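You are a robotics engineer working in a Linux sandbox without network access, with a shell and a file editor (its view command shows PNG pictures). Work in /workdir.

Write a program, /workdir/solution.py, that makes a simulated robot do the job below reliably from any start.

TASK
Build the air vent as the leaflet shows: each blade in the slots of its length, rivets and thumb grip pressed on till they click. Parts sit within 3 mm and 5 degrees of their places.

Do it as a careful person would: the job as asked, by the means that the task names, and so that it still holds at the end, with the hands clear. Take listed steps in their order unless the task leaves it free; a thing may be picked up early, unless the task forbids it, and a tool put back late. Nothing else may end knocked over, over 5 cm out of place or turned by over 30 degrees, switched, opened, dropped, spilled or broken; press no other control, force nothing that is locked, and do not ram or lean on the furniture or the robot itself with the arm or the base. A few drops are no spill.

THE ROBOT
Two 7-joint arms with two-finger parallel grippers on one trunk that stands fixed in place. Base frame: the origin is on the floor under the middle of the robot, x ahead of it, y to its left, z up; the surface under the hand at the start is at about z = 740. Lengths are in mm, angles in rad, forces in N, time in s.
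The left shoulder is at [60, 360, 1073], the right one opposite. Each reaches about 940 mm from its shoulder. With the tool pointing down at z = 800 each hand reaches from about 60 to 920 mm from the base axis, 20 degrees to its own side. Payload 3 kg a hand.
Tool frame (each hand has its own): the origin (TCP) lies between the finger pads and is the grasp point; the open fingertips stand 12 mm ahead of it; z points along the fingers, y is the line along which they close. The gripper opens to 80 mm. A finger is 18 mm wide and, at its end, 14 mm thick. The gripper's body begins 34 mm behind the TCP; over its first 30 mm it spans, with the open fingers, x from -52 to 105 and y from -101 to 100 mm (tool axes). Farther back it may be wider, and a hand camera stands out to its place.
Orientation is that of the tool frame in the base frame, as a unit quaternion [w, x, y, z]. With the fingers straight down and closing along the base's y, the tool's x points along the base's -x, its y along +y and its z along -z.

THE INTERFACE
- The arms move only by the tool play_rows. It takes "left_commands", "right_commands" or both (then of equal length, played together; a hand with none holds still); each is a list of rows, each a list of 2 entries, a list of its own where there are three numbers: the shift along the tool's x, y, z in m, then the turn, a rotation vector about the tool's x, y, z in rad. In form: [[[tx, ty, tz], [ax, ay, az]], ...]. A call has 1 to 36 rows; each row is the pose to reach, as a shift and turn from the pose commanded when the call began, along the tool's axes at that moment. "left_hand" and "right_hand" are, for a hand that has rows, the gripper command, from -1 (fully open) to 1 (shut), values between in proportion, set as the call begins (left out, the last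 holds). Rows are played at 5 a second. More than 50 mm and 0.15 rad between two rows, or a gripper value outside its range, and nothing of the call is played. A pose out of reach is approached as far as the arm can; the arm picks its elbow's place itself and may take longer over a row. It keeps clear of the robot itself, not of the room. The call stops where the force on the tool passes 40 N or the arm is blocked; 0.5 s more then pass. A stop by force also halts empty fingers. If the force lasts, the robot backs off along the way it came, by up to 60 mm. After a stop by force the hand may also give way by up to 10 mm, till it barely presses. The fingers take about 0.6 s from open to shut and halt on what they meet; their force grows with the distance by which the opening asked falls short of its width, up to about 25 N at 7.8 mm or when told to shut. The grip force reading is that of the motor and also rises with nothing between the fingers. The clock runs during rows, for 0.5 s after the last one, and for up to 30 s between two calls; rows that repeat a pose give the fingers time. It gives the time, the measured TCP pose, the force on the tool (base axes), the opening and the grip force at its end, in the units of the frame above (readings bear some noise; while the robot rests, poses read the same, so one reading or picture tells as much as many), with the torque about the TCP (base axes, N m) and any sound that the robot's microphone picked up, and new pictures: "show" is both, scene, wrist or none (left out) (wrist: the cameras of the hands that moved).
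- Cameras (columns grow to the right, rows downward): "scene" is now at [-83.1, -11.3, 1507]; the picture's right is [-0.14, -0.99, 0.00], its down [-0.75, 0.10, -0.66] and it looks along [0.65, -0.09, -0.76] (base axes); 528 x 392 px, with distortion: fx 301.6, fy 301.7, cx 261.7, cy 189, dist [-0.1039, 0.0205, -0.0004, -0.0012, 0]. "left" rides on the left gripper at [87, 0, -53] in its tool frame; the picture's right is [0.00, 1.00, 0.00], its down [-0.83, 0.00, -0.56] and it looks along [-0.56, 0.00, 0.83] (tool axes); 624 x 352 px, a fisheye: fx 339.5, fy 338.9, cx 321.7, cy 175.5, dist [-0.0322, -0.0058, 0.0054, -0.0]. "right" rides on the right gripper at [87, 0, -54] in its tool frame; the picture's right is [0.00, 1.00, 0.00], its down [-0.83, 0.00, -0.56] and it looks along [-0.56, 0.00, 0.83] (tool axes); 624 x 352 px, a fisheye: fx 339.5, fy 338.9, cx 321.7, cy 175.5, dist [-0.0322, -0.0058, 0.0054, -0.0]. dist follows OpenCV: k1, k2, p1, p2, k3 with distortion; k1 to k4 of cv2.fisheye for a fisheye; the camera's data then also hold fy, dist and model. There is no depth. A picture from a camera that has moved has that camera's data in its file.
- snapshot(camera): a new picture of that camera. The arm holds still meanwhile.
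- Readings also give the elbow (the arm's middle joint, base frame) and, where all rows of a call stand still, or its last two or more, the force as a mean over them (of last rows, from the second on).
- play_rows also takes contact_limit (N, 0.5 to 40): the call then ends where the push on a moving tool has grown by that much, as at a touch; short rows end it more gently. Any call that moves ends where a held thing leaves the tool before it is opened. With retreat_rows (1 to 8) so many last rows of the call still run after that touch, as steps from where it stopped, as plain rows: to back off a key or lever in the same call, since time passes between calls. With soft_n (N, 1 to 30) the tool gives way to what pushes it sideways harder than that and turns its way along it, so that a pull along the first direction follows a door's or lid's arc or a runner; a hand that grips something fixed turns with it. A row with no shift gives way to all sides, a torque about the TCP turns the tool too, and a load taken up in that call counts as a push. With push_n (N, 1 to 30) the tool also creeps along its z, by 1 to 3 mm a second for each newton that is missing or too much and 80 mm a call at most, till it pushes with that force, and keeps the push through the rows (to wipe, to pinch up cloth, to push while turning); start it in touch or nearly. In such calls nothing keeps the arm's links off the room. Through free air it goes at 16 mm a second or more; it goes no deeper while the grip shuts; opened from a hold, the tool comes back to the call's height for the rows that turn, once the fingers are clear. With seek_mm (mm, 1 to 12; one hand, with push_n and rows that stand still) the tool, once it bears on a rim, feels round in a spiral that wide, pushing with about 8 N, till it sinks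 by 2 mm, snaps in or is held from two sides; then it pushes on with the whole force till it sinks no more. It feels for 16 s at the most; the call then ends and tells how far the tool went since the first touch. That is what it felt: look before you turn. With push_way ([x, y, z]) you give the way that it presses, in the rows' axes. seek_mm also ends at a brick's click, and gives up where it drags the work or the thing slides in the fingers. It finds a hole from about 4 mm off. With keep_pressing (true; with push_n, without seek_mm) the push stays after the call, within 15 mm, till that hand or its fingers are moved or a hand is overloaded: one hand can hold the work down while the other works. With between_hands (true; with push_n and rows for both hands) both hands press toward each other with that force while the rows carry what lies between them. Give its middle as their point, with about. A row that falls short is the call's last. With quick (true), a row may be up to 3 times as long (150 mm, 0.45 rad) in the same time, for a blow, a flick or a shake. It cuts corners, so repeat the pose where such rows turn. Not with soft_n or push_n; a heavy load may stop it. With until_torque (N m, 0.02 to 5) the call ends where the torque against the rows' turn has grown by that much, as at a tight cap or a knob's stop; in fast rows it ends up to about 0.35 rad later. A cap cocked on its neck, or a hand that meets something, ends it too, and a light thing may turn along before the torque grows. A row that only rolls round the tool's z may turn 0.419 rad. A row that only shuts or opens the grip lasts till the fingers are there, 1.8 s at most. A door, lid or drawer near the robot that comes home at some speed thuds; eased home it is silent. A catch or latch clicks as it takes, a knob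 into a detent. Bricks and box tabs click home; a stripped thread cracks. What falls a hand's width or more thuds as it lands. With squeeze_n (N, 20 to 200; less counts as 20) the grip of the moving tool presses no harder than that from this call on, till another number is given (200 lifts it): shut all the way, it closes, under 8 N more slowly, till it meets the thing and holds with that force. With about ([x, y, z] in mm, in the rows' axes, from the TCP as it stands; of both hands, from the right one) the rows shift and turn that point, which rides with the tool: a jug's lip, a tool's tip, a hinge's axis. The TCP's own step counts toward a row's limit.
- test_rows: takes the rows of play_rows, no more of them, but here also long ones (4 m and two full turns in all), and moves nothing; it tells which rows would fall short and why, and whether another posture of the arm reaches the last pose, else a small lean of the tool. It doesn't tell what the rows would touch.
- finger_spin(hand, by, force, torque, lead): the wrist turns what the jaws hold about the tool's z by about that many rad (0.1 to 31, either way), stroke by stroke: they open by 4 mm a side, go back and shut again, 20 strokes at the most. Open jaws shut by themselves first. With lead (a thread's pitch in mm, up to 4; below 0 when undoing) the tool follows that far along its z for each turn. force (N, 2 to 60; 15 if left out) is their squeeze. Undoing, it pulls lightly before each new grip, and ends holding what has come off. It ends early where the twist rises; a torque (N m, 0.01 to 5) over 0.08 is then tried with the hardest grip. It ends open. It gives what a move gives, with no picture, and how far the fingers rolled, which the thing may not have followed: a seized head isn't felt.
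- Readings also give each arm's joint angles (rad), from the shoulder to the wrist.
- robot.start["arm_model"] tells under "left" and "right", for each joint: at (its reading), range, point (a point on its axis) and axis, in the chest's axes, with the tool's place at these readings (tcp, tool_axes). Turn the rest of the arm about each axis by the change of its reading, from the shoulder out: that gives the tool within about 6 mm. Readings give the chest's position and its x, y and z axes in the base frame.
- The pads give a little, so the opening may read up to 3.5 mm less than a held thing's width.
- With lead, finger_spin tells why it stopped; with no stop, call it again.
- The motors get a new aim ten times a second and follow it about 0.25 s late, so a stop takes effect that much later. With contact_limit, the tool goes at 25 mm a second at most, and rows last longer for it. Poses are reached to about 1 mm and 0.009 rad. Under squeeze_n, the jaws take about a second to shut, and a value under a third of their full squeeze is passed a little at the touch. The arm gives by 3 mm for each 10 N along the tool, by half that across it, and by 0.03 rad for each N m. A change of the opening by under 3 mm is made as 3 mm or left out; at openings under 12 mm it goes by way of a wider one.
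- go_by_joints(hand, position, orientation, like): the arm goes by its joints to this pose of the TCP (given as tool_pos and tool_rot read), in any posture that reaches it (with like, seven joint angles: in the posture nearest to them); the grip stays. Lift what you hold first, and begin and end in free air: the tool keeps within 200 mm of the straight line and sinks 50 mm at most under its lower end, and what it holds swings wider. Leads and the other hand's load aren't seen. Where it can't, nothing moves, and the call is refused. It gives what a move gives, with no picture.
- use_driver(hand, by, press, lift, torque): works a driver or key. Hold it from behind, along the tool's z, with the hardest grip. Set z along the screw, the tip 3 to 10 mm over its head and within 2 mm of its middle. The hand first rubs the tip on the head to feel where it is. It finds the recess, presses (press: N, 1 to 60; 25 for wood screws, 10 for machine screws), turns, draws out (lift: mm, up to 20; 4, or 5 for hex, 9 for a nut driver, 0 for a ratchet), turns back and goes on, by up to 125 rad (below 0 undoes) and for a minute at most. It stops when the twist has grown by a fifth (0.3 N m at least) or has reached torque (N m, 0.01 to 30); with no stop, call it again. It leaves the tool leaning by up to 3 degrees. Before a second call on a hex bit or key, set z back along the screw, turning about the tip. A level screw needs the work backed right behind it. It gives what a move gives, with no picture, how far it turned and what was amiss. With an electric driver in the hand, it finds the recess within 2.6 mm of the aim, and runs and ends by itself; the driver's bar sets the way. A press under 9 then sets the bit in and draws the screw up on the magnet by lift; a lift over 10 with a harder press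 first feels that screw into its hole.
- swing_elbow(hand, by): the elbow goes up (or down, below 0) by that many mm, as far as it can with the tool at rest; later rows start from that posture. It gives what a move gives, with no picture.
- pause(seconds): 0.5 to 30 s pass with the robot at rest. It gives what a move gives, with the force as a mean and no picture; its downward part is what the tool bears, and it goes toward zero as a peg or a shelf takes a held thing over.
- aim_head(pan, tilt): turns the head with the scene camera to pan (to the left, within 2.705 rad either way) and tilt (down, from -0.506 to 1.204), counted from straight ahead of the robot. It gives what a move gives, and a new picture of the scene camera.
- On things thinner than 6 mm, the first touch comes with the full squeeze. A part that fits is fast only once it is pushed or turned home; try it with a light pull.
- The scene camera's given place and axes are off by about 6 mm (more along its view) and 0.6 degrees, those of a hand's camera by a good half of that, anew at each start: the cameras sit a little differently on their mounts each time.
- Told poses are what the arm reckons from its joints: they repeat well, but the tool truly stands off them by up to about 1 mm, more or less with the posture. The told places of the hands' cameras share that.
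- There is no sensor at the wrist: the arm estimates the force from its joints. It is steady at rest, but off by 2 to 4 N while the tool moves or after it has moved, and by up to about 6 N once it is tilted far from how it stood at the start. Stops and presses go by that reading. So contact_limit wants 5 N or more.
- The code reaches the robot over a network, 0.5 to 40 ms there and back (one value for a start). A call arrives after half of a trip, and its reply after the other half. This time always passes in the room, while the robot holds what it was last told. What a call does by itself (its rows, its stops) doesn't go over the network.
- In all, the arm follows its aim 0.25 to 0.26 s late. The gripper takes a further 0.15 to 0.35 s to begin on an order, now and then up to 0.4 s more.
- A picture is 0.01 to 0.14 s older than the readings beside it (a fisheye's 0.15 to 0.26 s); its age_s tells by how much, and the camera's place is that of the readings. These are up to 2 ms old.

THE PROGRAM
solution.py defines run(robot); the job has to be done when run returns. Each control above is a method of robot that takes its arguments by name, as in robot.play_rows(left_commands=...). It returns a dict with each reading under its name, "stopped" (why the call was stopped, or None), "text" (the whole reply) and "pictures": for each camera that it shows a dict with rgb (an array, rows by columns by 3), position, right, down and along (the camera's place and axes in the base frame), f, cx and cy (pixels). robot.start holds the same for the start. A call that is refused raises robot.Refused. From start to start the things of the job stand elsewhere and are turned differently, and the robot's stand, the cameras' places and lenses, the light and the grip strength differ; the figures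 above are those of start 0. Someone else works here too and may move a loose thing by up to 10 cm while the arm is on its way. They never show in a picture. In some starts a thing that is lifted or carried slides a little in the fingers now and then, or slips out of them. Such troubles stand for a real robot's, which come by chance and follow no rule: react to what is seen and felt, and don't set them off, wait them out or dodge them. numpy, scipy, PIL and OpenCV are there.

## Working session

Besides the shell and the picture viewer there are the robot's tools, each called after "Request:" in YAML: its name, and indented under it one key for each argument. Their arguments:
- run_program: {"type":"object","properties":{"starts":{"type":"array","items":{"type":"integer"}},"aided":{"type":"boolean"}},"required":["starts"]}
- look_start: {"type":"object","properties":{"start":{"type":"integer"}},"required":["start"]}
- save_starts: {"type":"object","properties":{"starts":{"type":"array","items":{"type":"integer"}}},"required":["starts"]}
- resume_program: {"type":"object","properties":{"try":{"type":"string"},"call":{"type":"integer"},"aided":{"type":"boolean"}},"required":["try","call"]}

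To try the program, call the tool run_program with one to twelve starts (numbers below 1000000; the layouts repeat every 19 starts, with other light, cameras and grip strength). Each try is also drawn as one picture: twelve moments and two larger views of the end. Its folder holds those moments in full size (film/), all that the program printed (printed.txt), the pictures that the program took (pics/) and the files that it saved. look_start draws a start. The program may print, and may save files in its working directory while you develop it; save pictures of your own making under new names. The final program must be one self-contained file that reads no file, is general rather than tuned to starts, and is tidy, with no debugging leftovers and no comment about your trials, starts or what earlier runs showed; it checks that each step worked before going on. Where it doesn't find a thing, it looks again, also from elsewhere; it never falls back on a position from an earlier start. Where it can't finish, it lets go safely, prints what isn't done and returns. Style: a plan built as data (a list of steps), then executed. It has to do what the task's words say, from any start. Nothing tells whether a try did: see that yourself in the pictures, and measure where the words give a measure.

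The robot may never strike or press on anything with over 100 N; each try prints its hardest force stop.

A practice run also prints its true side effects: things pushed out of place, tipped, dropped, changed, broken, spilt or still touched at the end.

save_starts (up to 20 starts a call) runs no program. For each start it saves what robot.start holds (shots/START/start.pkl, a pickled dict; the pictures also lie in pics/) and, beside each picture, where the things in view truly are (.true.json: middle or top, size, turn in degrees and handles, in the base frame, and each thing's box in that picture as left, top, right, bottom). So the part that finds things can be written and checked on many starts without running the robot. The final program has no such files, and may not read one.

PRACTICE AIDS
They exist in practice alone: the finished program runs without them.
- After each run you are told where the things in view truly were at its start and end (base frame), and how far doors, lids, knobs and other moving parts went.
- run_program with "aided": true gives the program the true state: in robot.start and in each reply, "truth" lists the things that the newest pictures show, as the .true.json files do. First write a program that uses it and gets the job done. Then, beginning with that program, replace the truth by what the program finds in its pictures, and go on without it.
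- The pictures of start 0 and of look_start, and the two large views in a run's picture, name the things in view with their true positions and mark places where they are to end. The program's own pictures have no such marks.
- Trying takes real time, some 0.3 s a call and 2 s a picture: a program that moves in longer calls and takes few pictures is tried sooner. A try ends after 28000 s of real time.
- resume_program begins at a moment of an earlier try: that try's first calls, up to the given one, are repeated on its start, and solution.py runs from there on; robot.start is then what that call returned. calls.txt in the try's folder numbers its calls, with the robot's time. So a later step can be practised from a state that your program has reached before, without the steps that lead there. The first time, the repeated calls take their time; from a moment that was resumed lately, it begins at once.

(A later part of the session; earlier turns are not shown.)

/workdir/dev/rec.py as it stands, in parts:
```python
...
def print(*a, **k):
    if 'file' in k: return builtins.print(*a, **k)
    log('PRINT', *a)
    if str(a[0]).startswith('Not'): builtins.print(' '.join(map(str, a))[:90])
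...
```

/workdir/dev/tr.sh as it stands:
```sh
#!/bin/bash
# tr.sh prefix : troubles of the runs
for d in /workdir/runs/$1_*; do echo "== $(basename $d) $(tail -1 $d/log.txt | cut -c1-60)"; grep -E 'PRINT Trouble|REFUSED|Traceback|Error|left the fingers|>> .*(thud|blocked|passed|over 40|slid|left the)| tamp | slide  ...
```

Request:
run_program:
  starts: [133,135,136,137,138,144,148,149]
  aided: true

```text
start 133: the program ran to its end; ended at 702 s after 367 calls; force stops 0; side effects: none; picture: runs/027_start133/film.png
truly, at the start (base frame, mm): vent frame middle [598.0, -62.0, 750.0], turned -80.0 degrees; black vent blade middle [530.0, 190.0, 758.0], turned -112.0 degrees; black vent blade middle [458.0, 219.0, 758.0], turned -112.0 degrees; black vent blade middle [579.0, 170.0, 758.0], turned -112.0 degrees; silver vent blade middle [506.0, 199.0, 760.0], turned -112.0 degrees; black vent blade middle [434.0, 229.0, 758.0], turned -112.0 degrees; black vent blade middle [555.0, 180.0, 758.0], turned -112.0 degrees; black vent blade middle [482.0, 209.0, 758.0], turned -112.0 degrees; keeper rail middle [324.0, -350.0, 744.0], turned 171.0 degrees; keeper rail middle [578.0, -278.0, 744.0], turned 126.0 degrees; push rivet middle [781.0, -373.0, 746.0], turned 31.0 degrees; push rivet middle [506.0, -379.0, 746.0], turned 79.0 degrees; push rivet middle [722.0, -284.0, 746.0], turned -70.0 degrees; push rivet middle [427.0, -264.0, 746.0], turned -108.0 degrees; red thumb grip middle [407.0, -90.0, 746.0], turned 100.0 degrees; blade rack middle [506.0, 199.0, 748.0], turned -112.0 degrees
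truly, at the end (base frame, mm): vent frame middle [604.0, -61.0, 750.0], turned -80.0 degrees; black vent blade middle [531.0, 190.0, 758.0], turned -112.0 degrees; black vent blade middle [561.0, -41.0, 751.0], turned -74.0 degrees; black vent blade middle [584.0, -64.0, 752.0], turned -80.0 degrees; silver vent blade middle [604.0, -61.0, 754.0], turned -80.0 degrees; black vent blade middle [624.0, -57.0, 752.0], turned -80.0 degrees; black vent blade middle [644.0, -54.0, 752.0], turned -80.0 degrees; black vent blade middle [663.0, -51.0, 752.0], turned -80.0 degrees; keeper rail middle [324.0, -350.0, 744.0], turned 171.0 degrees; keeper rail middle [578.0, -278.0, 744.0], turned 126.0 degrees; push rivet middle [506.0, -379.0, 746.0], turned 79.0 degrees; push rivet middle [427.0, -264.0, 746.0], turned -108.0 degrees; red thumb grip middle [407.0, -90.0, 746.0], turned 100.0 degrees
Not done: put in the black 145 mm blade; put in the black 137 mm blade; put in the first k

start 135: the program ran to its end; ended at 843 s after 438 calls; force stops 0; side effects: none; picture: runs/027_start135/film.png
truly, at the start (base frame, mm): vent frame middle [690.0, -69.0, 750.0], turned -90.0 degrees; black vent blade middle [656.0, 216.0, 758.0], turned -89.0 degrees; black vent blade middle [578.0, 214.0, 758.0], turned -89.0 degrees; black vent blade middle [708.0, 217.0, 758.0], turned -89.0 degrees; silver vent blade middle [630.0, 215.0, 760.0], turned -89.0 degrees; black vent blade middle [552.0, 214.0, 758.0], turned -89.0 degrees; black vent blade middle [682.0, 217.0, 758.0], turned -89.0 degrees; black vent blade middle [604.0, 215.0, 758.0], turned -89.0 degrees; keeper rail middle [562.0, -283.0, 744.0], turned -176.0 degrees; keeper rail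 middle [629.0, -477.0, 744.0], turned 132.0 degrees; push rivet middle [695.0, -233.0, 746.0], turned 98.0 degrees; push rivet middle [934.0, -408.0, 746.0], turned 74.0 degrees; push rivet middle [392.0, -261.0, 746.0], turned 39.0 degrees; push rivet middle [559.0, -73.0, 746.0], turned 66.0 degrees; red thumb grip middle [693.0, -289.0, 746.0], turned 40.0 degrees; blade rack middle [630.0, 215.0, 748.0], turned -89.0 degrees
truly, at the end (base frame, mm): vent frame middle [673.0, -66.0, 750.0], turned -89.0 degrees; black vent blade middle [659.0, 216.0, 758.0], turned -89.0 degrees; black vent blade middle [629.0, -27.0, 752.0], turned -78.0 degrees; black vent blade middle [653.0, -67.0, 752.0], turned -89.0 degrees; silver vent blade middle [673.0, -65.0, 754.0], turned -89.0 degrees; black vent blade middle [693.0, -65.0, 752.0], turned -89.0 degrees; black vent blade middle [713.0, -65.0, 752.0], turned -89.0 degrees; black vent blade middle [733.0, -65.0, 752.0], turned -89.0 degrees; keeper rail middle [562.0, -283.0, 744.0], turned -176.0 degrees; keeper rail middle [629.0, -477.0, 744.0], turned 132.0 degrees; push rivet middle [392.0, -261.0, 746.0], turned 39.0 degrees; push rivet middle [559.0, -73.0, 746.0], turned 66.0 degrees; red thumb grip middle [693.0, -289.0, 746.0], turned 40.0 degrees
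Not done: put in the black 145 mm blade; put in the black 137 mm blade; put in the first k

start 136: the program ran to its end; ended at 1522 s after 831 calls; force stops 0; side effects: none; picture: runs/027_start136/film.png
truly, at the start (base frame, mm): vent frame middle [418.0, 68.0, 750.0], turned -5.0 degrees; black vent blade middle [616.0, 335.0, 758.0], turned -86.0 degrees; black vent blade middle [538.0, 330.0, 758.0], turned -86.0 degrees; black vent blade middle [668.0, 339.0, 758.0], turned -86.0 degrees; silver vent blade middle [590.0, 334.0, 760.0], turned -86.0 degrees; black vent blade middle [512.0, 328.0, 758.0], turned -86.0 degrees; black vent blade middle [642.0, 337.0, 758.0], turned -86.0 degrees; black vent blade middle [564.0, 332.0, 758.0], turned -86.0 degrees; keeper rail middle [340.0, -249.0, 744.0], turned -95.0 degrees; keeper rail middle [526.0, -108.0, 744.0], turned 79.0 degrees; push rivet middle [623.0, 34.0, 746.0], turned -157.0 degrees; push rivet middle [790.0, -227.0, 746.0], turned 80.0 degrees; push rivet middle [671.0, -161.0, 746.0], turned 18.0 degrees; push rivet middle [417.0, -161.0, 746.0], turned 38.0 degrees; red thumb grip middle [571.0, -177.0, 746.0], turned -45.0 degrees; blade rack middle [590.0, 334.0, 748.0], turned -86.0 degrees
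truly, at the end (base frame, mm): vent frame middle [420.0, 71.0, 750.0], turned -4.0 degrees; black vent blade middle [416.0, 11.0, 752.0], turned -4.0 degrees; black vent blade middle [418.0, 31.0, 752.0], turned 176.0 degrees; black vent blade middle [419.0, 51.0, 752.0], turned 176.0 degrees; silver vent blade middle [421.0, 72.0, 754.0], turned 176.0 degrees; black vent blade middle [422.0, 91.0, 752.0], turned -4.0 degrees; black vent blade middle [423.0, 111.0, 752.0], turned -4.0 degrees; black vent blade middle [424.0, 131.0, 752.0], turned -4.0 degrees; keeper rail middle [501.0, 65.0, 759.0], turned -16.0 degrees; keeper rail middle [339.0, 78.0, 759.0], turned 7.0 degrees; push rivet middle [330.0, 152.0, 761.0], turned 126.0 degrees; push rivet middle [481.0, -7.0, 761.0], turned -128.0 degrees; push rivet middle [521.0, 138.0, 761.0], turned -67.0 degrees; push rivet middle [349.0, 3.0, 761.0], turned 112.0 degrees; red thumb grip middle [421.0, 72.0, 763.0], turned -4.0 degrees

start 137: the program ran to its end; ended at 1745 s after 915 calls; force stops 0; side effects: none; picture: runs/027_start137/film.png
truly, at the start (base frame, mm): vent frame middle [577.0, 116.0, 750.0], turned 142.0 degrees; black vent blade middle [584.0, 376.0, 758.0], turned -102.0 degrees; black vent blade middle [508.0, 392.0, 758.0], turned -102.0 degrees; black vent blade middle [635.0, 365.0, 758.0], turned -102.0 degrees; silver vent blade middle [559.0, 382.0, 760.0], turned -102.0 degrees; black vent blade middle [482.0, 398.0, 758.0], turned -102.0 degrees; black vent blade middle [610.0, 371.0, 758.0], turned -102.0 degrees; black vent blade middle [533.0, 387.0, 758.0], turned -102.0 degrees; keeper rail middle [577.0, -102.0, 744.0], turned -47.0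 degrees; keeper rail middle [344.0, -100.0, 744.0], turned -26.0 degrees; push rivet middle [635.0, -293.0, 746.0], turned -127.0 degrees; push rivet middle [676.0, -82.0, 746.0], turned 162.0 degrees; push rivet middle [519.0, -210.0, 746.0], turned -71.0 degrees; push rivet middle [780.0, -238.0, 746.0], turned -111.0 degrees; red thumb grip middle [458.0, -73.0, 746.0], turned 143.0 degrees; blade rack middle [559.0, 382.0, 748.0], turned -102.0 degrees
truly, at the end (base frame, mm): vent frame middle [572.0, 109.0, 750.0], turned 142.0 degrees; black vent blade middle [608.0, 156.0, 752.0], turned -38.0 degrees; black vent blade middle [596.0, 140.0, 752.0], turned -38.0 degrees; black vent blade middle [584.0, 125.0, 752.0], turned -38.0 degrees; silver vent blade middle [572.0, 109.0, 754.0], turned -38.0 degrees; black vent blade middle [559.0, 93.0, 752.0], turned -38.0 degrees; black vent blade middle [547.0, 77.0, 752.0], turned -38.0 degrees; black vent blade middle [534.0, 62.0, 752.0], turned -38.0 degrees; keeper rail middle [636.0, 59.0, 759.0], turned -27.0 degrees; keeper rail middle [508.0, 158.0, 759.0], turned -49.0 degrees; push rivet middle [565.0, 208.0, 761.0], turned -55.0 degrees; push rivet middle [602.0, -9.0, 761.0], turned -80.0 degrees; push rivet middle [669.0, 126.0, 761.0], turned 58.0 degrees; push rivet middle [450.0, 109.0, 761.0], turned -84.0 degrees; red thumb grip middle [572.0, 109.0, 763.0], turned 142.0 degrees

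start 138: the program ran to its end; ended at 1926 s after 1037 calls; force stops 0; side effects: none; picture: runs/027_start138/film.png
truly, at the start (base frame, mm): vent frame middle [580.0, 20.0, 750.0], turned -90.0 degrees; black vent blade middle [503.0, 292.0, 758.0], turned -86.0 degrees; black vent blade middle [425.0, 287.0, 758.0], turned -86.0 degrees; black vent blade middle [555.0, 296.0, 758.0], turned -86.0 degrees; silver vent blade middle [477.0, 290.0, 760.0], turned -86.0 degrees; black vent blade middle [399.0, 285.0, 758.0], turned -86.0 degrees; black vent blade middle [529.0, 294.0, 758.0], turned -86.0 degrees; black vent blade middle [451.0, 289.0, 758.0], turned -86.0 degrees; keeper rail middle [372.0, -48.0, 744.0], turned -114.0 degrees; keeper rail middle [561.0, -166.0, 744.0], turned 81.0 degrees; push rivet middle [639.0, -232.0, 746.0], turned 169.0 degrees; push rivet middle [707.0, 35.0, 746.0], turned 151.0 degrees; push rivet middle [416.0, -227.0, 746.0], turned -86.0 degrees; push rivet middle [748.0, -237.0, 746.0], turned 44.0 degrees; red thumb grip middle [469.0, -237.0, 746.0], turned 8.0 degrees; blade rack middle [477.0, 290.0, 748.0], turned -86.0 degrees
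truly, at the end (base frame, mm): vent frame middle [590.0, 18.0, 750.0], turned -89.0 degrees; black vent blade middle [530.0, 16.0, 752.0], turned -89.0 degrees; black vent blade middle [550.0, 17.0, 752.0], turned 91.0 degrees; black vent blade middle [570.0, 17.0, 752.0], turned -89.0 degrees; silver vent blade middle [590.0, 18.0, 754.0], turned -89.0 degrees; black vent blade middle [610.0, 18.0, 752.0], turned -89.0 degrees; black vent blade middle [630.0, 18.0, 752.0], turned 91.0 degrees; black vent blade middle [650.0, 19.0, 752.0], turned -89.0 degrees; keeper rail middle [588.0, 98.0, 759.0], turned -77.0 degrees; keeper rail middle [592.0, -64.0, 759.0], turned -100.0 degrees; push rivet middle [515.0, 82.0, 761.0], turned 74.0 degrees; push rivet middle [662.0, 115.0, 761.0], turned 88.0 degrees; push rivet middle [666.0, -77.0, 761.0], turned 87.0 degrees; push rivet middle [518.0, -50.0, 761.0], turned -91.0 degrees; red thumb grip middle [590.0, 18.0, 763.0], turned -89.0 degrees

start 144: the program ran to its end; ended at 713 s after 381 calls; force stops 0; side effects: none; picture: runs/027_start144/film.png
truly, at the start (base frame, mm): vent frame middle [520.0, 33.0, 750.0], turned 174.0 degrees; black vent blade middle [512.0, 267.0, 758.0], turned -91.0 degrees; black vent blade middle [434.0, 269.0, 758.0], turned -91.0 degrees; black vent blade middle [564.0, 266.0, 758.0], turned -91.0 degrees; silver vent blade middle [486.0, 268.0, 760.0], turned -91.0 degrees; black vent blade middle [408.0, 270.0, 758.0], turned -91.0 degrees; black vent blade middle [538.0, 267.0, 758.0], turned -91.0 degrees; black vent blade middle [460.0, 268.0, 758.0], turned -91.0 degrees; keeper rail middle [391.0, -276.0, 744.0], turned 14.0 degrees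; keeper rail middle [646.0, -169.0, 744.0], turned -95.0 degrees; push rivet middle [482.0, -387.0, 746.0], turned 5.0 degrees; push rivet middle [706.0, 30.0, 746.0], turned -122.0 degrees; push rivet middle [742.0, -309.0, 746.0], turned 45.0 degrees; push rivet middle [659.0, -354.0, 746.0], turned 131.0 degrees; red thumb grip middle [700.0, -25.0, 746.0], turned -171.0 degrees; blade rack middle [486.0, 268.0, 748.0], turned -91.0 degrees
truly, at the end (base frame, mm): vent frame middle [524.0, 32.0, 750.0], turned 173.0 degrees; black vent blade middle [513.0, 164.0, 742.0], turned -35.0 degrees; black vent blade middle [529.0, 72.0, 752.0], turned -7.0 degrees; black vent blade middle [526.0, 52.0, 752.0], turned -7.0 degrees; silver vent blade middle [524.0, 32.0, 754.0], turned -7.0 degrees; black vent blade middle [521.0, 12.0, 752.0], turned -7.0 degrees; black vent blade middle [519.0, -8.0, 752.0], turned 173.0 degrees; black vent blade middle [517.0, -27.0, 752.0], turned -7.0 degrees; keeper rail middle [391.0, -276.0, 744.0], turned 14.0 degrees; keeper rail middle [646.0, -169.0, 744.0], turned -95.0 degrees; push rivet middle [482.0, -387.0, 746.0], turned 5.0 degrees; push rivet middle [706.0, 30.0, 746.0], turned -122.0 degrees; red thumb grip middle [700.0, -25.0, 746.0], turned -171.0 degrees
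Not done: put in the black 137 mm blade; put in the first keeper rail; put in the second k

start 148: the program ran to its end; ended at 658 s after 356 calls; force stops 0; side effects: none; picture: runs/027_start148/film.png
truly, at the start (base frame, mm): vent frame middle [497.0, 52.0, 750.0], turned 162.0 degrees; black vent blade middle [582.0, 285.0, 758.0], turned -89.0 degrees; black vent blade middle [504.0, 284.0, 758.0], turned -89.0 degrees; black vent blade middle [634.0, 286.0, 758.0], turned -89.0 degrees; silver vent blade middle [556.0, 285.0, 760.0], turned -89.0 degrees; black vent blade middle [478.0, 283.0, 758.0], turned -89.0 degrees; black vent blade middle [608.0, 286.0, 758.0], turned -89.0 degrees; black vent blade middle [530.0, 284.0, 758.0], turned -89.0 degrees; keeper rail middle [374.0, -107.0, 744.0], turned 88.0 degrees; keeper rail middle [700.0, 22.0, 744.0], turned 33.0 degrees; push rivet middle [659.0, -202.0, 746.0], turned -1.0 degrees; push rivet middle [653.0, -336.0, 746.0], turned -143.0 degrees; push rivet middle [588.0, -204.0, 746.0], turned 145.0 degrees; push rivet middle [583.0, -130.0, 746.0], turned 125.0 degrees; red thumb grip middle [516.0, -130.0, 746.0], turned 7.0 degrees; blade rack middle [556.0, 285.0, 748.0], turned -89.0 degrees
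truly, at the end (base frame, mm): vent frame middle [495.0, 49.0, 750.0], turned 163.0 degrees; black vent blade middle [583.0, 285.0, 758.0], turned -89.0 degrees; black vent blade middle [504.0, 284.0, 758.0], turned -89.0 degrees; black vent blade middle [504.0, 67.0, 760.0], turned -19.0 degrees; silver vent blade middle [495.0, 49.0, 754.0], turned -17.0 degrees; black vent blade middle [489.0, 30.0, 752.0], turned -17.0 degrees; black vent blade middle [484.0, 10.0, 752.0], turned -17.0 degrees; black vent blade middle [478.0, -9.0, 752.0], turned -17.0 degrees; keeper rail middle [374.0, -107.0, 744.0], turned 88.0 degrees; keeper rail middle [700.0, 22.0, 744.0], turned 33.0 degrees; push rivet middle [659.0, -202.0, 746.0], turned -1.0 degrees; push rivet middle [588.0, -204.0, 746.0], turned 145.0 degrees; push rivet middle [583.0, -130.0, 746.0], turned 125.0 degrees; red thumb grip middle [516.0, -130.0, 746.0], turned 7.0 degrees
Not done: put in the black 153 mm blade; put in the black 145 mm blade; put in the black 1

start 149: the program ran to its end; ended at 2400 s after 1172 calls; force stops 1, the hardest at 40 N; side effects: none; picture: runs/027_start149/film.png
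truly, at the start (base frame, mm): vent frame middle [595.0, -29.0, 750.0], turned 77.0 degrees; black vent blade middle [533.0, 255.0, 758.0], turned -61.0 degrees; black vent blade middle [465.0, 217.0, 758.0], turned -61.0 degrees; black vent blade middle [578.0, 280.0, 758.0], turned -61.0 degrees; silver vent blade middle [510.0, 242.0, 760.0], turned -61.0 degrees; black vent blade middle [442.0, 204.0, 758.0], turned -61.0 degrees; black vent blade middle [556.0, 267.0, 758.0], turned -61.0 degrees; black vent blade middle [487.0, 229.0, 758.0], turned -61.0 degrees; keeper rail middle [551.0, -191.0, 744.0], turned -85.0 degrees; keeper rail middle [522.0, -458.0, 744.0], turned 177.0 degrees; push rivet middle [443.0, 35.0, 746.0], turned -76.0 degrees; push rivet middle [471.0, -285.0, 746.0], turned -174.0 degrees; push rivet middle [864.0, -198.0, 746.0], turned -91.0 degrees; push rivet middle [772.0, -367.0, 746.0], turned -146.0 degrees; red thumb grip middle [350.0, -193.0, 746.0], turned 175.0 degrees; blade rack middle [510.0, 242.0, 748.0], turned -61.0 degrees
truly, at the end (base frame, mm): vent frame middle [591.0, -28.0, 750.0], turned 77.0 degrees; black vent blade middle [650.0, -41.0, 752.0], turned 77.0 degrees; black vent blade middle [630.0, -36.0, 752.0], turned -103.0 degrees; black vent blade middle [611.0, -32.0, 752.0], turned -103.0 degrees; silver vent blade middle [591.0, -28.0, 754.0], turned -103.0 degrees; black vent blade middle [572.0, -23.0, 752.0], turned -103.0 degrees; black vent blade middle [552.0, -20.0, 752.0], turned -103.0 degrees; black vent blade middle [532.0, -14.0, 752.0], turned -103.0 degrees; keeper rail middle [573.0, -107.0, 759.0], turned -92.0 degrees; keeper rail middle [609.0, 51.0, 759.0], turned -114.0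 degrees; push rivet middle [498.0, -105.0, 761.0], turned -96.0 degrees; push rivet middle [649.0, -109.0, 761.0], turned -39.0 degrees; push rivet middle [540.0, 82.0, 761.0], turned -38.0 degrees; push rivet middle [678.0, 20.0, 761.0], turned -21.0 degrees; red thumb grip middle [600.0, -34.0, 746.0], turned -103.0 degrees
Not done: put in the thumb grip
```

```bash
cd /workdir && dev/tr.sh 027 100 | sed 's/black //; s/ mm blade//' | grep -v -E "no longer held|left the fingers"
```

```text
== 027_start133 367  END real 908 cpu 179 sim 701.7
129 DROP 169 0.19
262 DROP 145 0.92
280 there is no way to pick up the 145.
   x7
== 027_start135 438  END real 1029 cpu 188 sim 843.2
51 slide frame@(689.8,-68.5,754.0 -90.4) (675.8,-68.4,754.0 -90.4)
77 DROP 185 0.42
109 the fingers did not close on the 185.
321 DROP 145 0.85
339 there is no way to pick up the 145.
   x5
419 the fingers did not close on the 145.
435 the frame is not where it was.
== 027_start136 831  END real 1935 cpu 246 sim 1522.1
94 DROP 177 0.48
300 DROP 137 0.51
430 DROP second keeper rail 0.8
695 DROP rivet at the narrow end of the second keeper rail 1.2
721 the rivet at the narrow end of the second keeper rail is not in its seat.
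741 tamp rivet@(480.5,-8.0,769.4 74.3) rivet at the narrow end of the second keeper rail
== 027_start137 915  END real 2085 cpu 336 sim 1745.4
93 DROP 177 1.01
187 tamp silver 161@(574.6,114.4,752.0 143.6) silver 161 mm blade
208 DROP 153 0.6
229 the 153 is not where it was.
345 tamp 145@(597.2,142.3,753.0 142.8) black 145 mm blade
448 DROP second keeper rail 1.08
592 DROP rivet at the narrow end of the first keeper rail 0.97
624 >> play_rows stopped in row 8 (left hand): the held thing left the tool; the commanded pose is n
== 027_start138 1037  END real 2243 cpu 283 sim 1926.1
95 DROP 177 0.94
120 tamp 177@(620.6,21.3,752.1 -87.5) black 177 mm blade
133 tamp 177@(621.7,20.6,755.7 -89.3) black 177 mm blade
146 the 177 is not in its seat.
305 DROP 145 0.33
332 >> play_rows stopped in row 5 (left hand): the held thing left the tool; the commanded pose is n
461 the 137 has left its seat.
502 the keeper rail is not where it was.
539 the 137 has left its seat.
628 DROP second keeper rail 0.74
794 DROP rivet at the narrow end of the first keeper rail 1.17
821 tamp rivet@(514.4,82.2,770.0 12.5) rivet at the narrow end of the first keeper rail
== 027_start144 381  END real 907 cpu 156 sim 712.9
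136 DROP 169 1.06
275 DROP 137 0.53
294 there is no way to pick up the 137.
   x7
== 027_start148 356  END real 782 cpu 155 sim 658.3
162 DROP silver 161 0.17
244 DROP 153 0.98
263 there is no way to pick up the 153.
   x4
325 the 153 is not in its seat.
339 there is no way to pick up the 153.
   x2
== 027_start149 1172  END real 2717 cpu 585 sim 2399.8
139 DROP 169 0.28
164 the left hand met something unforeseen.
310 >> play_rows stopped in row 1 (left hand): the force on the tool passed its limit at 40 N (the r
346 DROP 137 0.66
403 the 137 does not show in the fingers as it should.
461 the 137 has shifted too far in the fingers.
569 DROP second keeper rail 1.07
724 drag right cost 1.8 w5.4 (863.4,-206.9,755.4 -114.1) tilt 0.30 rivet@(863.7,-189.6,746.5 178.8)
775 the second keeper rail has left its seat.
954 DROP thumb grip 1.07
991 there is no way to pick up the thumb grip.
   x7
```

```bash
cd /workdir && f(){ awk -v a=$2 -v b=$3 '$1>=a && $1<=b' runs/$1/log.txt | grep -v "spot True frame" | sed 's/  */ /g; s/black //; s/ mm blade//g' | cut -c1-${4:-170}; }; f 027_start138 436 480; echo ...;  f 027_start138 530 575 | grep -v '>>'; echo; f 027_start149 768 805 | grep -v '>>'; echo; f 027_start149 295 320; cat runs/027_*/log.txt | grep " check_built " | python3 -c "
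import sys,numpy as np
v=[float(w.split('/')[0]) for l in sys.stdin for w in l.split() if '/' in w]; print(len(v),np.sort(v)[:40])"
```

```text
440 settle 137@(527.3,15.4,751.2 -88.6) black 137 
440 misfit 1.41 [-0.3 0.1 -1. 40.3 1.7 5.1] 0.82/412
440 check_built 0.58/432 0.81/411 0.85/458 0.87/509 0.86/488 0.73/430 0.67/422
440 PRINT Done: put in the 137.
440 locate keeper rail@(561.0,-166.5,744.5 169.2)
447 spot True keeper rail@(560.9,-165.6,744.5 171.1) 0.75/558 0.75/558 0.27/558
447 pick right cost 0.2 w16 (560.9,-165.6,757.1 171.1) tilt 0.00 keeper rail@(560.9,-165.6,744.5 171.1)
450 spot True keeper rail@(560.5,-165.7,744.5 171.0) 0.98/217
455 insert right cost 0.1 w16 (586.7,98.2,775.9 -167.4) tilt 0.00 first keeper rail
461 gauge_seat 2 (588.7,17.0,753.9 -88.8) slip [-0.6 -0.1 0.1 -0.1 -1.1 -2.5] 0.77/358
461 TROUBLE in check_built the 137 has left its seat
461 PRINT Trouble: the 137 has left its seat.
461 recover
463 put_down right cost 0.1 w16 (361.2,99.8,758.8 -0.0) tilt 0.00
...
533 gauge_seat 2 (588.5,17.1,754.1 -88.8) slip [-0.2 -0.1 -0.5 0.6 0. -2.5] 0.80/376
533 check_built 0.50/347 0.75/372 0.76/470 0.85/481 0.82/462 0.90/386 0.40/294
539 gauge_seat 2 (589.0,16.7,753.7 -88.7) slip [-0.2 -0.1 -0.4 -0.2 0.7 -2.2] 0.82/316 0.82/316
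539 TROUBLE in check_built the 137 has left its seat
539 PRINT Trouble: the 137 has left its seat.
539 recover
542 put_down right cost 0.1 w16 (360.4,-50.2,758.3 0.0) tilt 0.00
564 misfit 1.38 [ 0.3 -0.3 0.1 91.7 2. 0.1] 0.85/935
564 settle 137@(528.9,15.8,752.1 -88.7) black 137
570 misfit 1.11 [ 0. -0. 0.6 65.7 2.6 -1.3] 0.78/512
570 check_built 0.58/336 0.54/352 0.84/386 0.71/430 0.79/560 0.85/524 0.74/493
570 locate keeper rail@(360.2,-50.1,744.6 -179.9)

768 insert left cost 0.0 w13 (538.4,75.2,778.6 96.3) tilt 0.00 rivet at the wide end of the second keeper rail
775 gauge_seat 2 (606.3,44.6,758.2 156.4) slip [ 0. -0. -0. 0.2 -57.7 0. ] 0.89/101
775 TROUBLE in check_built the second keeper rail has left its seat
775 PRINT Trouble: the second keeper rail has left its seat.
775 recover
777 put_down left cost 0.1 w13 (358.9,-0.1,769.1 0.0) tilt 0.12
798 misfit 0.78 [-0.2 0.2 0.4 6.9 -0.2 -4.5] 0.87/1130
798 settle keeper rail@(608.0,50.1,758.9 156.1) second keeper rail
804 misfit 0.83 [-0.2 0. 0.4 -4.2 4. -3.4] 0.81/565
804 check_built 0.87/576 0.71/654 0.73/523 0.71/521 0.88/479 0.71/446 0.74/419 0.81/565
804 locate rivet@(360.0,-0.0,758.1 180.0)

295 gauge_seat 2 (590.9,-27.9,753.8 77.6) slip [ 0.4 -0. 0.3 0.9 9.5 -1. ] 0.72/293 0.72/293
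303 settle 153@(610.9,-31.5,751.7 -102.4) black 153 
303 misfit 0.73 [ 0.2 0.4 -0. 12.6 -0. -3.2] 0.82/457
303 check_built 0.60/465 0.77/509 0.74/522 0.87/408 0.82/458
303 PRINT Done: put in the 153.
303 pick left cost 0.1 w4 (462.5,220.6,773.1 119.1) tilt 0.00 145@(464.7,216.7,758.0 119.1)
306 spot True 145@(468.2,216.3,758.0 118.9) 0.51/195
310 >> play_rows stopped in row 1 (left hand): the force on the tool passed its limit at 40 N (the readings are from after the [[0.1, 0.0, -1.0], [1.2, 1.1, 1.0]]
311 insert left cost 0.1 w4 (630.0,-31.4,768.1 77.7) tilt 0.00 145
318 gauge_seat 2 (589.7,-27.0,753.8 77.6) slip [ 0.3 -0.1 1.4 -0.9 -3.4 2.6] 0.73/365
318 check_built 0.59/604 0.77/561 0.74/422 0.90/360 0.76/436
1088 [0.38 0.39 0.4  0.4  0.4  0.41 0.41 0.41 0.41 0.42 0.44 0.44 0.45 0.45
 0.45 0.46 0.46 0.47 0.47 0.47 0.48 0.48 0.48 0.49 0.49 0.49 0.5  0.5
 0.5  0.5  0.5  0.5  0.5  0.5  0.51 0.51 0.51 0.51 0.51 0.52]
```

```bash
cd /workdir && ls && wc -l dev/src/* && cat dev/build.sh && cat dev/src/80_work.py
```

```text
__pycache__
dev
dump.py
pics
runs
shots
solution.py
start0
   184 dev/src/10_geometry.py
   118 dev/src/20_arm.py
   108 dev/src/30_shapes.py
   214 dev/src/35_kinds.py
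   365 dev/src/40_sight.py
   147 dev/src/50_hand.py
   127 dev/src/60_bench.py
   418 dev/src/65_eyes.py
   217 dev/src/70_ways.py
   406 dev/src/80_work.py
    44 dev/src/90_plan.py
  2348 total
#!/bin/bash
# usage: build.sh [experiment file [run state]]
cd /workdir
if [ -n "$1" ]; then cat dev/src/*.py dev/rec.py "$1" > solution.py; else cat dev/src/*.py > solution.py; fi
if [ -n "$2" ]; then python3 - "$2" "$3" >> solution.py <<'P'
import sys,zlib,base64
run,n=sys.argv[1],int(sys.argv[2]); m=[int(l.split()[1]) for l in open(f'runs/{run}/states.txt') if int(l.split()[0])==n][0]
print(f'\nRESUME = ({run!r}, {n}, {m}, {base64.b64encode(zlib.compress(open(f"runs/{run}/state_{n:04d}.pkl","rb").read()))!r})'); print('resume at call',m,file=sys.stderr)
P
fi
cat dev/src/*.py > dev/lib.py
python3 -m py_compile solution.py && wc -l solution.py
# ---------------------------------------------------------------- building

TRIES = 8
ACTIONS = 20
TOLERANCE = 2.0
PROBES = ((0, 0), (0, 0), (1.3, 0), (-1.3, 0), (0, 1.3), (0, -1.3))


@dataclass(eq=False)
class Fitting:
    """Where a part goes: seat is its pose on the part of the fitting on, or else in the frame.

    It begins to enter lead above its seat, and may be let go drop above it.
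    """
    name: str
    kind: Kind
    seat: np.ndarray
    lead: float
    drop: float = 1.0
    clicks: bool = False
    on: object = None

    @property
    def place(self):
        """The seat in the frame."""
        return self.on.place @ self.seat if self.on else self.seat


class Builder:
    """Takes the parts to their seats, one action at a time, by what is seen and felt."""

    def __init__(self, robot):
        self.bench = Bench(robot)
        self.eyes = Eyes(self.bench)
        self.built = {}

    # -- steps of the plan

    def survey(self):
        self.eyes.survey()

    def sort_blades(self):
        self.eyes.sort_blades()

    def free_rack(self):
        """Slides the rack a little, across its blades, if a hand could not get at every blade where it lies."""
        bench, (rack,) = self.bench, self.bench.all(RACK)

        def pickable(blade, margin):
            return any(holds(bench, hand, blade, blade.pose, blade.kind.grasps, margin=margin) for hand in bench.hands)

        self.make_room(rack, [(0, y, 0) for y in spots(40, 10)], bench.family(rack)[1:], pickable)

    def free_frame(self, fittings):
        """Slides the frame a little if a hand could not get at every seat where it lies."""
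        moves = [move for move in itertools.product(spots(42, 14), spots(42, 14), spots(0.4, 0.2))
                 if np.hypot(*move[:2]) < 46]
        self.make_room(self.bench.frame, moves, fittings,
                       lambda fitting, margin: any(self.finals(fitting, margin=margin).values()))

    def make_room(self, thing, moves, needs, is_met):
        """Makes the least of the moves (x, y, yaw in the thing's axes) by which all the needs are met, if any is not."""
        if not thing.sure:
            self.eyes.locate(thing)
        unmet = [need for need in needs if not is_met(need, 7)]
        start, others = thing.pose, Blocks.join(self.bench.lying(self.bench.family(thing)))
        for x, y, yaw in sorted(moves, key=lambda move: np.hypot(*move[:2]) + 80 * abs(move[2])) if unmet else ():
            thing.local = goal = start @ flat(x, y, 0, yaw)
            roomy = (all(member.blocks.gap(others) > 6 for member in self.bench.family(thing))
                     and all(is_met(need, 10) for need in unmet) and all(is_met(need, 7) for need in needs))
            thing.local = start
            if roomy:
                return self.slide(thing, goal)

    def build_in(self, fitting):
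        """Works on till the part is in its seat; earlier ones that have left theirs come first."""
        self.built.setdefault(fitting, None)
        for _ in range(ACTIONS):
            wanting = [earlier for earlier, part in self.built.items() if not part]
            if not wanting:
                return
            self.advance(wanting[0])
        raise Trouble(f'the {fitting.name} gets no nearer to its seat')

    def finish(self):
        """Lays down what a hand still holds, and takes the hands clear."""
        for hand in self.bench.hands:
            if hand.load:
                self.put_down(any_resting_place(self.bench, hand))
        for hand in self.bench.hands:
            self.bench.park(hand)

    # -- choosing the next action

    def finals(self, fitting, part=None, margin=5.0):
        """For each hand, the holds by which it could set such a part into the seat."""
        part = part or Thing(fitting.kind, np.eye(4))
        place = lifted(self.bench.frame.pose @ fitting.place, fitting.drop)
        return {hand: holds(self.bench, hand, part, place, fitting.kind.grasps, LETTING_GO, margin)
                for hand in self.bench.hands}

    def seating(self, hand, fitting):
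        """The holds by which the hand can set its load into the seat as it has it now."""
        place = lifted(self.bench.frame.pose @ fitting.place, fitting.drop)
        return holds(self.bench, hand, hand.load, place, [present_grasp(hand)], LETTING_GO, 3.0)

    def part_for(self, fitting):
        bench = self.bench
        parts = [thing for thing in bench.all(fitting.kind) if thing not in self.built.values()]
        if not parts:
            parts = [Thing(fitting.kind, shift(*bench.frame.pose[:2, 3]) @ fitting.kind.rests[0])]
            bench.things += parts
        return min(parts, key=lambda part: (not part.fallen, part.base not in bench.hands, not part.sure,
                                            np.linalg.norm(part.pose[:3, 3] - bench.frame.pose[:3, 3])))

    def advance(self, fitting):
        """Does the one thing that brings the part nearer to its seat from where it is now."""
        bench, part = self.bench, self.part_for(fitting)
        for hand in bench.hands:
            if hand.load not in (None, part):
                self.put_down(any_resting_place(bench, hand))
        if not bench.frame.sure:
            self.eyes.locate(bench.frame)
        if part.base in bench.hands:
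            self.carry_on(part.base, fitting)
        elif part.base is bench.frame:
            self.settle(part, fitting)
        elif part.base and not part.base.sure:
            self.eyes.locate(part.base)
        elif not part.sure:
            self.find(part, fitting)
        elif hold := best_pick(bench, part, self.finals(fitting, part)):
            self.pick(hold, part)
        elif pull := not part.base and best_pull(bench, part):
            self.drag(*pull, part)
        else:
            part.sure = False
            raise Trouble(f'there is no way to pick up the {part.kind.name}')

    def find(self, part, fitting):
        """Finds a part. One that has fallen may also be in its seat, or on other things; a missing one has fallen."""
        eyes, frame, last = self.eyes, self.bench.frame, part.pose
        if part.fallen:
            views = eyes.views_of(last[:3, 3], 190 + part.kind.size, 4, pitch=-0.1)
            if apart(last, frame.pose @ fitting.place)[0] < 70:
                part.put(frame.pose @ fitting.place, frame)
                if eyes.misfit(part, fitting.place, views) < np.inf:
                    return
                part.put(last, None)
            if eyes.rummage(part, views):
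                return
        try:
            eyes.locate(part)
        except Missing:
            part.put(shift(*frame.pose[:2, 3]) @ part.kind.rests[0], None)
            part.fallen = True
            raise

    def carry_on(self, hand, fitting):
        """Sets the hand's load in if it is held rightly for that; else hands it over or lays it down."""
        bench, part = self.bench, hand.load
        if not part.sure:
            return self.put_down(any_resting_place(bench, hand))
        if hold := cheapest(self.seating(hand, fitting)):
            return self.insert(hold, fitting)
        finals = self.finals(fitting, part)
        if meeting := meeting_place(bench, hand, handovers(part.kind, present_grasp(hand), finals[bench.other(hand)])):
            return self.hand_over(*meeting)
        self.put_down(resting_place(bench, hand, finals) or any_resting_place(bench, hand))

    def recover(self):
        """After a trouble: notes what has left the fingers, and lifts the hands off the things."""
        for hand in self.bench.hands:
            if hand.bound_for is not None:
                hand.setbacks.append(hand.bound_for)
            hand.wait(0.5)
            if hand.load and not hand.grips(hand.grasp.width):
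                lost = hand.load
                lost.put(shift(*lost.pose[:2, 3]) @ lost.kind.rests[0], None)
                lost.sure, lost.fallen, hand.load = False, True, None
                print(f'The {lost.kind.name} has left the fingers.')
        for hand in self.bench.hands:
            if hand.blocks().at(hand.pose).gap(self.bench.obstacles()) < TRAVEL_GAP:
                hand.feel(lifted(hand.aim, 35), 15, 12)

    # -- the actions

    def come_down(self, hold, thing):
        """Comes down to a lying thing, after a last look at it."""
        hand, grasp = hold.hand, hold.grasp
        tool = inverse(thing.pose) @ hold.tool
        self.bench.approach(hand, hold.tool, hold.joints)
        if hand.opening < WIDE_OPEN - 5:
            hand.fingers(WIDE_OPEN)
        if not self.eyes.spot(thing, [self.eyes.look(hand)], [thing.pose], 4):
            for doubtful in (thing, thing.base or thing):
                doubtful.sure = False
            raise Trouble(f'the {thing.kind.name} is not where it was')
        goal = thing.pose @ tool
        hand.fingers(grasp.width + grasp.spare)
        thing.sure = False
        hand.creep(lifted(goal, 17), 14)
        hand.creep(goal, 5)

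    def take(self, hold, thing):
        """Shuts the fingers on a lying thing."""
        hand, grasp = hold.hand, hold.grasp
        self.come_down(hold, thing)
        hand.fingers(0)
        if not hand.grips(grasp.width):
            hand.fingers(grasp.width + grasp.spare)
            raise Trouble(f'the fingers did not close on the {thing.kind.name}')
        thing.sure = True

    def drag(self, hold, way, part):
        """Draws a part that cannot be picked up over the table, between the fingers or with their shut tips behind it."""
        hand, grasp = hold.hand, hold.grasp
        self.come_down(hold, part)
        hand.fingers(0)
        hand.feel(pose(way) @ hand.aim, 10, 8)
        part.put(pose(hand.pose[:3, 3] - hold.tool[:3, 3]) @ part.pose, None)
        if grasp.width:
            hand.fingers(grasp.width + grasp.spare)
        else:
            hand.move(pose(-3 * unit(way)) @ hand.aim, 15)
        hand.move(lifted(hand.aim, HOVER), 25)

    def pick(self, hold, part):
        hand = hold.hand
        self.take(hold, part)
        hand.load, hand.grasp, part.base, part.local = part, hold.grasp, hand, inverse(hold.grasp.tool)
        part.fallen = False
        hand.move(lifted(hand.aim, HOVER), 25)

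    def slide(self, thing, goal):
        """Moves the frame or the rack over the table."""
        move = goal @ inverse(thing.pose)
        hold = cheapest([hold for hand in self.bench.free_hands
                         for hold in holds(self.bench, hand, thing, thing.pose, thing.kind.grasps)
                         if reaches(self.bench, hand, thing, [(hold.grasp, move @ hold.tool)])])
        if not hold:
            raise Trouble(f'there is no way to take hold of the {thing.kind.name}')
        hand, tool = hold.hand, inverse(thing.pose) @ hold.tool
        self.bench.park(self.bench.other(hand))
        self.take(hold, thing)
        thing.sure = False
        hand.feel(lifted(goal @ tool, 0.5), 10, 10)
        thing.local = levelled(hand.pose @ inverse(tool), goal)
        hand.fingers(hold.grasp.width + hold.grasp.spare)
        hand.move(lifted(hand.aim, HOVER), 25)
        self.eyes.locate(thing)

    def hand_over(self, giving, taking):
        bench, giver, taker, part = self.bench, giving.hand, taking.hand, giving.hand.load
        bench.travel(giver, giving.tool, giving.joints)
        views = [self.eyes.look(taker)] if self.eyes.watcher(giver) else []
        place = self.eyes.gauge_load(giver, views) if views else part.pose
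        if not meetings(part.kind, present_grasp(giver), taking.grasp):
            return
        before = place @ taking.tool @ shift(z=-HOVER)
        bench.travel(taker, before, taker.arm.follow(before[None], taking.joints[None])[0][0])
        goal = self.eyes.gauge_load(giver, [*views, self.eyes.look(taker)]) @ taking.tool
        taker.fingers(taking.grasp.width + taking.grasp.spare)
        try:
            taker.creep(goal @ shift(z=-17), 14)
            taker.creep(goal, 5)
            taker.fingers(0)
            if not taker.grips(taking.grasp.width):
                raise Trouble(f'the {taker.side} hand did not close on the {part.kind.name}')
        except Trouble:
            taker.fingers(taking.grasp.width + taking.grasp.spare)
            taker.move(taker.aim @ shift(z=-HOVER), 20)
            raise
        giver.fingers(giver.grasp.width + giver.grasp.spare)
        taker.load, taker.grasp, part.base, part.local = part, taking.grasp, taker, inverse(taking.grasp.tool)
        giver.load = None
        giver.move(giver.aim @ shift(z=-HOVER), 20)
        taker.wait(0.5)
        taker.check_load()

    def put_down(self, hold):
        hand, part = hold.hand, hold.hand.load
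        self.bench.approach(hand, hold.tool, hold.joints)
        if not hand.feel(lifted(hold.tool, 12), 10):
            hand.feel(lifted(hold.tool, -3))
        hand.move(lifted(hand.pose, 0.7))
        rest = lifted(hold.tool, -CLEARANCE) @ part.local
        self.let_go(hand, None)
        part.local, part.sure = rest, False

    def let_go(self, hand, base):
        """Opens the fingers as far as there is room, moves them off whatever is nearest, and lifts the hand."""
        part, width = hand.load, hand.grasp.width
        others = self.bench.obstacles([part])
        opening = next((width + spare for spare in (8, 6, 4)
                        if finger_blocks(width + spare).at(lifted(hand.pose, 0.5)).gap(others) > 1), width + LETTING_GO)
        part.put(part.pose, base)
        hand.load = None
        hand.fingers(opening)
        sideways = np.array([shift(y=y) for y in (0, -0.3, 0.3, -0.6, 0.6)])
        fingers = finger_blocks(max(hand.opening, width)).at(lifted(hand.pose @ sideways, 2))
        hand.move(lifted(hand.aim @ sideways[fingers.gap(self.bench.obstacles(), 1.5).argmax()], 0.3))
        hand.move(lifted(hand.aim, HOVER), 25)
        hand.fingers(WIDE_OPEN)

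    def insert(self, hold, fitting):
        bench, hand, part = self.bench, hold.hand, hold.hand.load
        anchor = self.built[fitting.on] if fitting.on else bench.frame
        bench.approach(hand, hold.tool, hold.joints)
        watcher = self.eyes.watcher(hand)
        goal = None
        for _ in range(4):
            views = self.eyes.look_with(hand, watcher)
            seat = self.eyes.gauge_seat(hand, views, anchor, first=goal is None) @ fitting.seat
            self.check_built(views)
            tools = [seat @ twin @ inverse(part.local) for twin in part.kind.twins]
            before, goal = goal, min(tools, key=lambda tool: apart(tool, hand.pose)[1])
            if not any(apart(option.tool, goal)[1] < 0.1 for option in self.seating(hand, fitting)):
                raise Trouble(f'the {part.kind.name} has shifted too far in the fingers')
            if before is None:
                hand.creep(lifted(goal, hand.pose[2, 3] - goal[2, 3]))
            hand.creep(lifted(goal, fitting.lead + 5))
            if before is not None and np.dot(apart(before, goal), (1, 60)) < 1.5:
                break
        self.lower(hand, goal, fitting)
        if part.kind.slender:
            seat = self.eyes.gauge_seat(hand, self.eyes.look_with(hand, watcher), anchor, first=False) @ fitting.seat
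            ends = carry(inverse(seat) @ part.pose, part.kind.size * np.array([X, -X]))
            if ends[:, 2].max() > fitting.drop + 3.5:
                raise Trouble(f'the {fitting.name} has not gone in at both ends')
        self.let_go(hand, bench.frame)
        part.clicked = fitting.clicks and hand.clicked
        self.settle(part, fitting, self.eyes.look_with(hand, watcher))

    def check_built(self, views):
        """Checks that the parts which no click has made fast are still in their seats."""
        fast = [one for fitting, part in self.built.items() if part and fitting.clicks for one in (fitting, fitting.on)]
        for fitting, part in self.built.items():
            if part and fitting not in fast and self.eyes.has_left(part, views):
                part.put(part.pose, None)
                part.sure, part.fallen, self.built[fitting] = False, True, None
                raise Trouble(f'the {fitting.name} has left its seat')

    def settle(self, part, fitting, views=()):
        """Checks a part that was let go in the frame, and presses it down while it stands proud or has not clicked."""
        for tamps_left in (2, 1, 0):
            views = views or self.eyes.views_of(part.pose[:3, 3], 150 + part.kind.size, 2, pitch=0.1)
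            misfit = self.eyes.misfit(part, fitting.place, views)
            if part.clicked or misfit <= TOLERANCE and not (fitting.clicks and tamps_left):
                part.local, self.built[fitting] = fitting.place, part
                for hand in self.bench.hands:
                    hand.setbacks.clear()
                return self.check_built(views)
            if not tamps_left or misfit == np.inf:
                break
            self.tamp(part, fitting)
            views = ()
        part.sure, part.fallen = misfit < np.inf, True
        part.put(part.pose, None)
        raise Trouble(f'the {fitting.name} is not in its seat')

    def lower(self, hand, goal, fitting):
        """Lowers the load into its seat, as far as the fingers let it, and presses it home if it has to click."""
        heights = np.arange(0, fitting.drop + 1, 0.25)
        fingers = finger_blocks(hand.grasp.width + LETTING_GO).at(np.array([lifted(goal, up) for up in heights]))
        lowest = heights[np.argmax(fingers.gap(self.bench.obstacles(), 1) > 0)]
        highest = lowest + (6.5 if fitting.clicks else 1.5)
        hand.clicked = False
        for x, y in PROBES if fitting.clicks else PROBES[:2]:
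            if x or y:
                hand.move(lifted(hand.aim, goal[2, 3] + fitting.lead + 2 - hand.aim[2, 3]), 15)
                hand.move(shift(x, y, fitting.lead + 2) @ goal)
            hand.feel(shift(x, y, lowest - 2.5) @ goal, 3)
            if hand.pose[2, 3] - goal[2, 3] <= highest:
                break
        for way in () if fitting.clicks else ({'rows': 4}, {'seek_mm': 2.5}):
            if hand.pose[2, 3] - goal[2, 3] > highest:
                hand.push(8, **way)
                hand.ease_off()
        height = hand.pose[2, 3] - goal[2, 3]
        if height > highest:
            hand.load.sure = not hand.setbacks
            raise Trouble(f'the {fitting.name} met something {height:.0f} mm above its seat')
        if fitting.clicks:
            hand.press()

    def tamp(self, part, fitting):
        """Presses a part down with the shut fingertips."""
        top = shift(z=part.kind.blocks.corners()[..., 2].max())
        touches = pinches([top], 0, 0, 0)
        hold = cheapest([hold for hand in self.bench.free_hands
                         for hold in holds(self.bench, hand, part, part.pose, touches)])
        if not hold:
            raise Trouble(f'there is no way to press on the {fitting.name}')
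        hand = hold.hand
        self.bench.approach(hand, hold.tool, hold.joints)
        hand.fingers(0)
        hand.creep(lifted(hold.tool, 8), 14)
        hand.clicked = False
        hand.feel(lifted(hold.tool, -fitting.lead), 3)
        if fitting.clicks:
            hand.press()
        hand.move(lifted(hold.tool, HOVER), 25)
        part.clicked = fitting.clicks and hand.clicked
```

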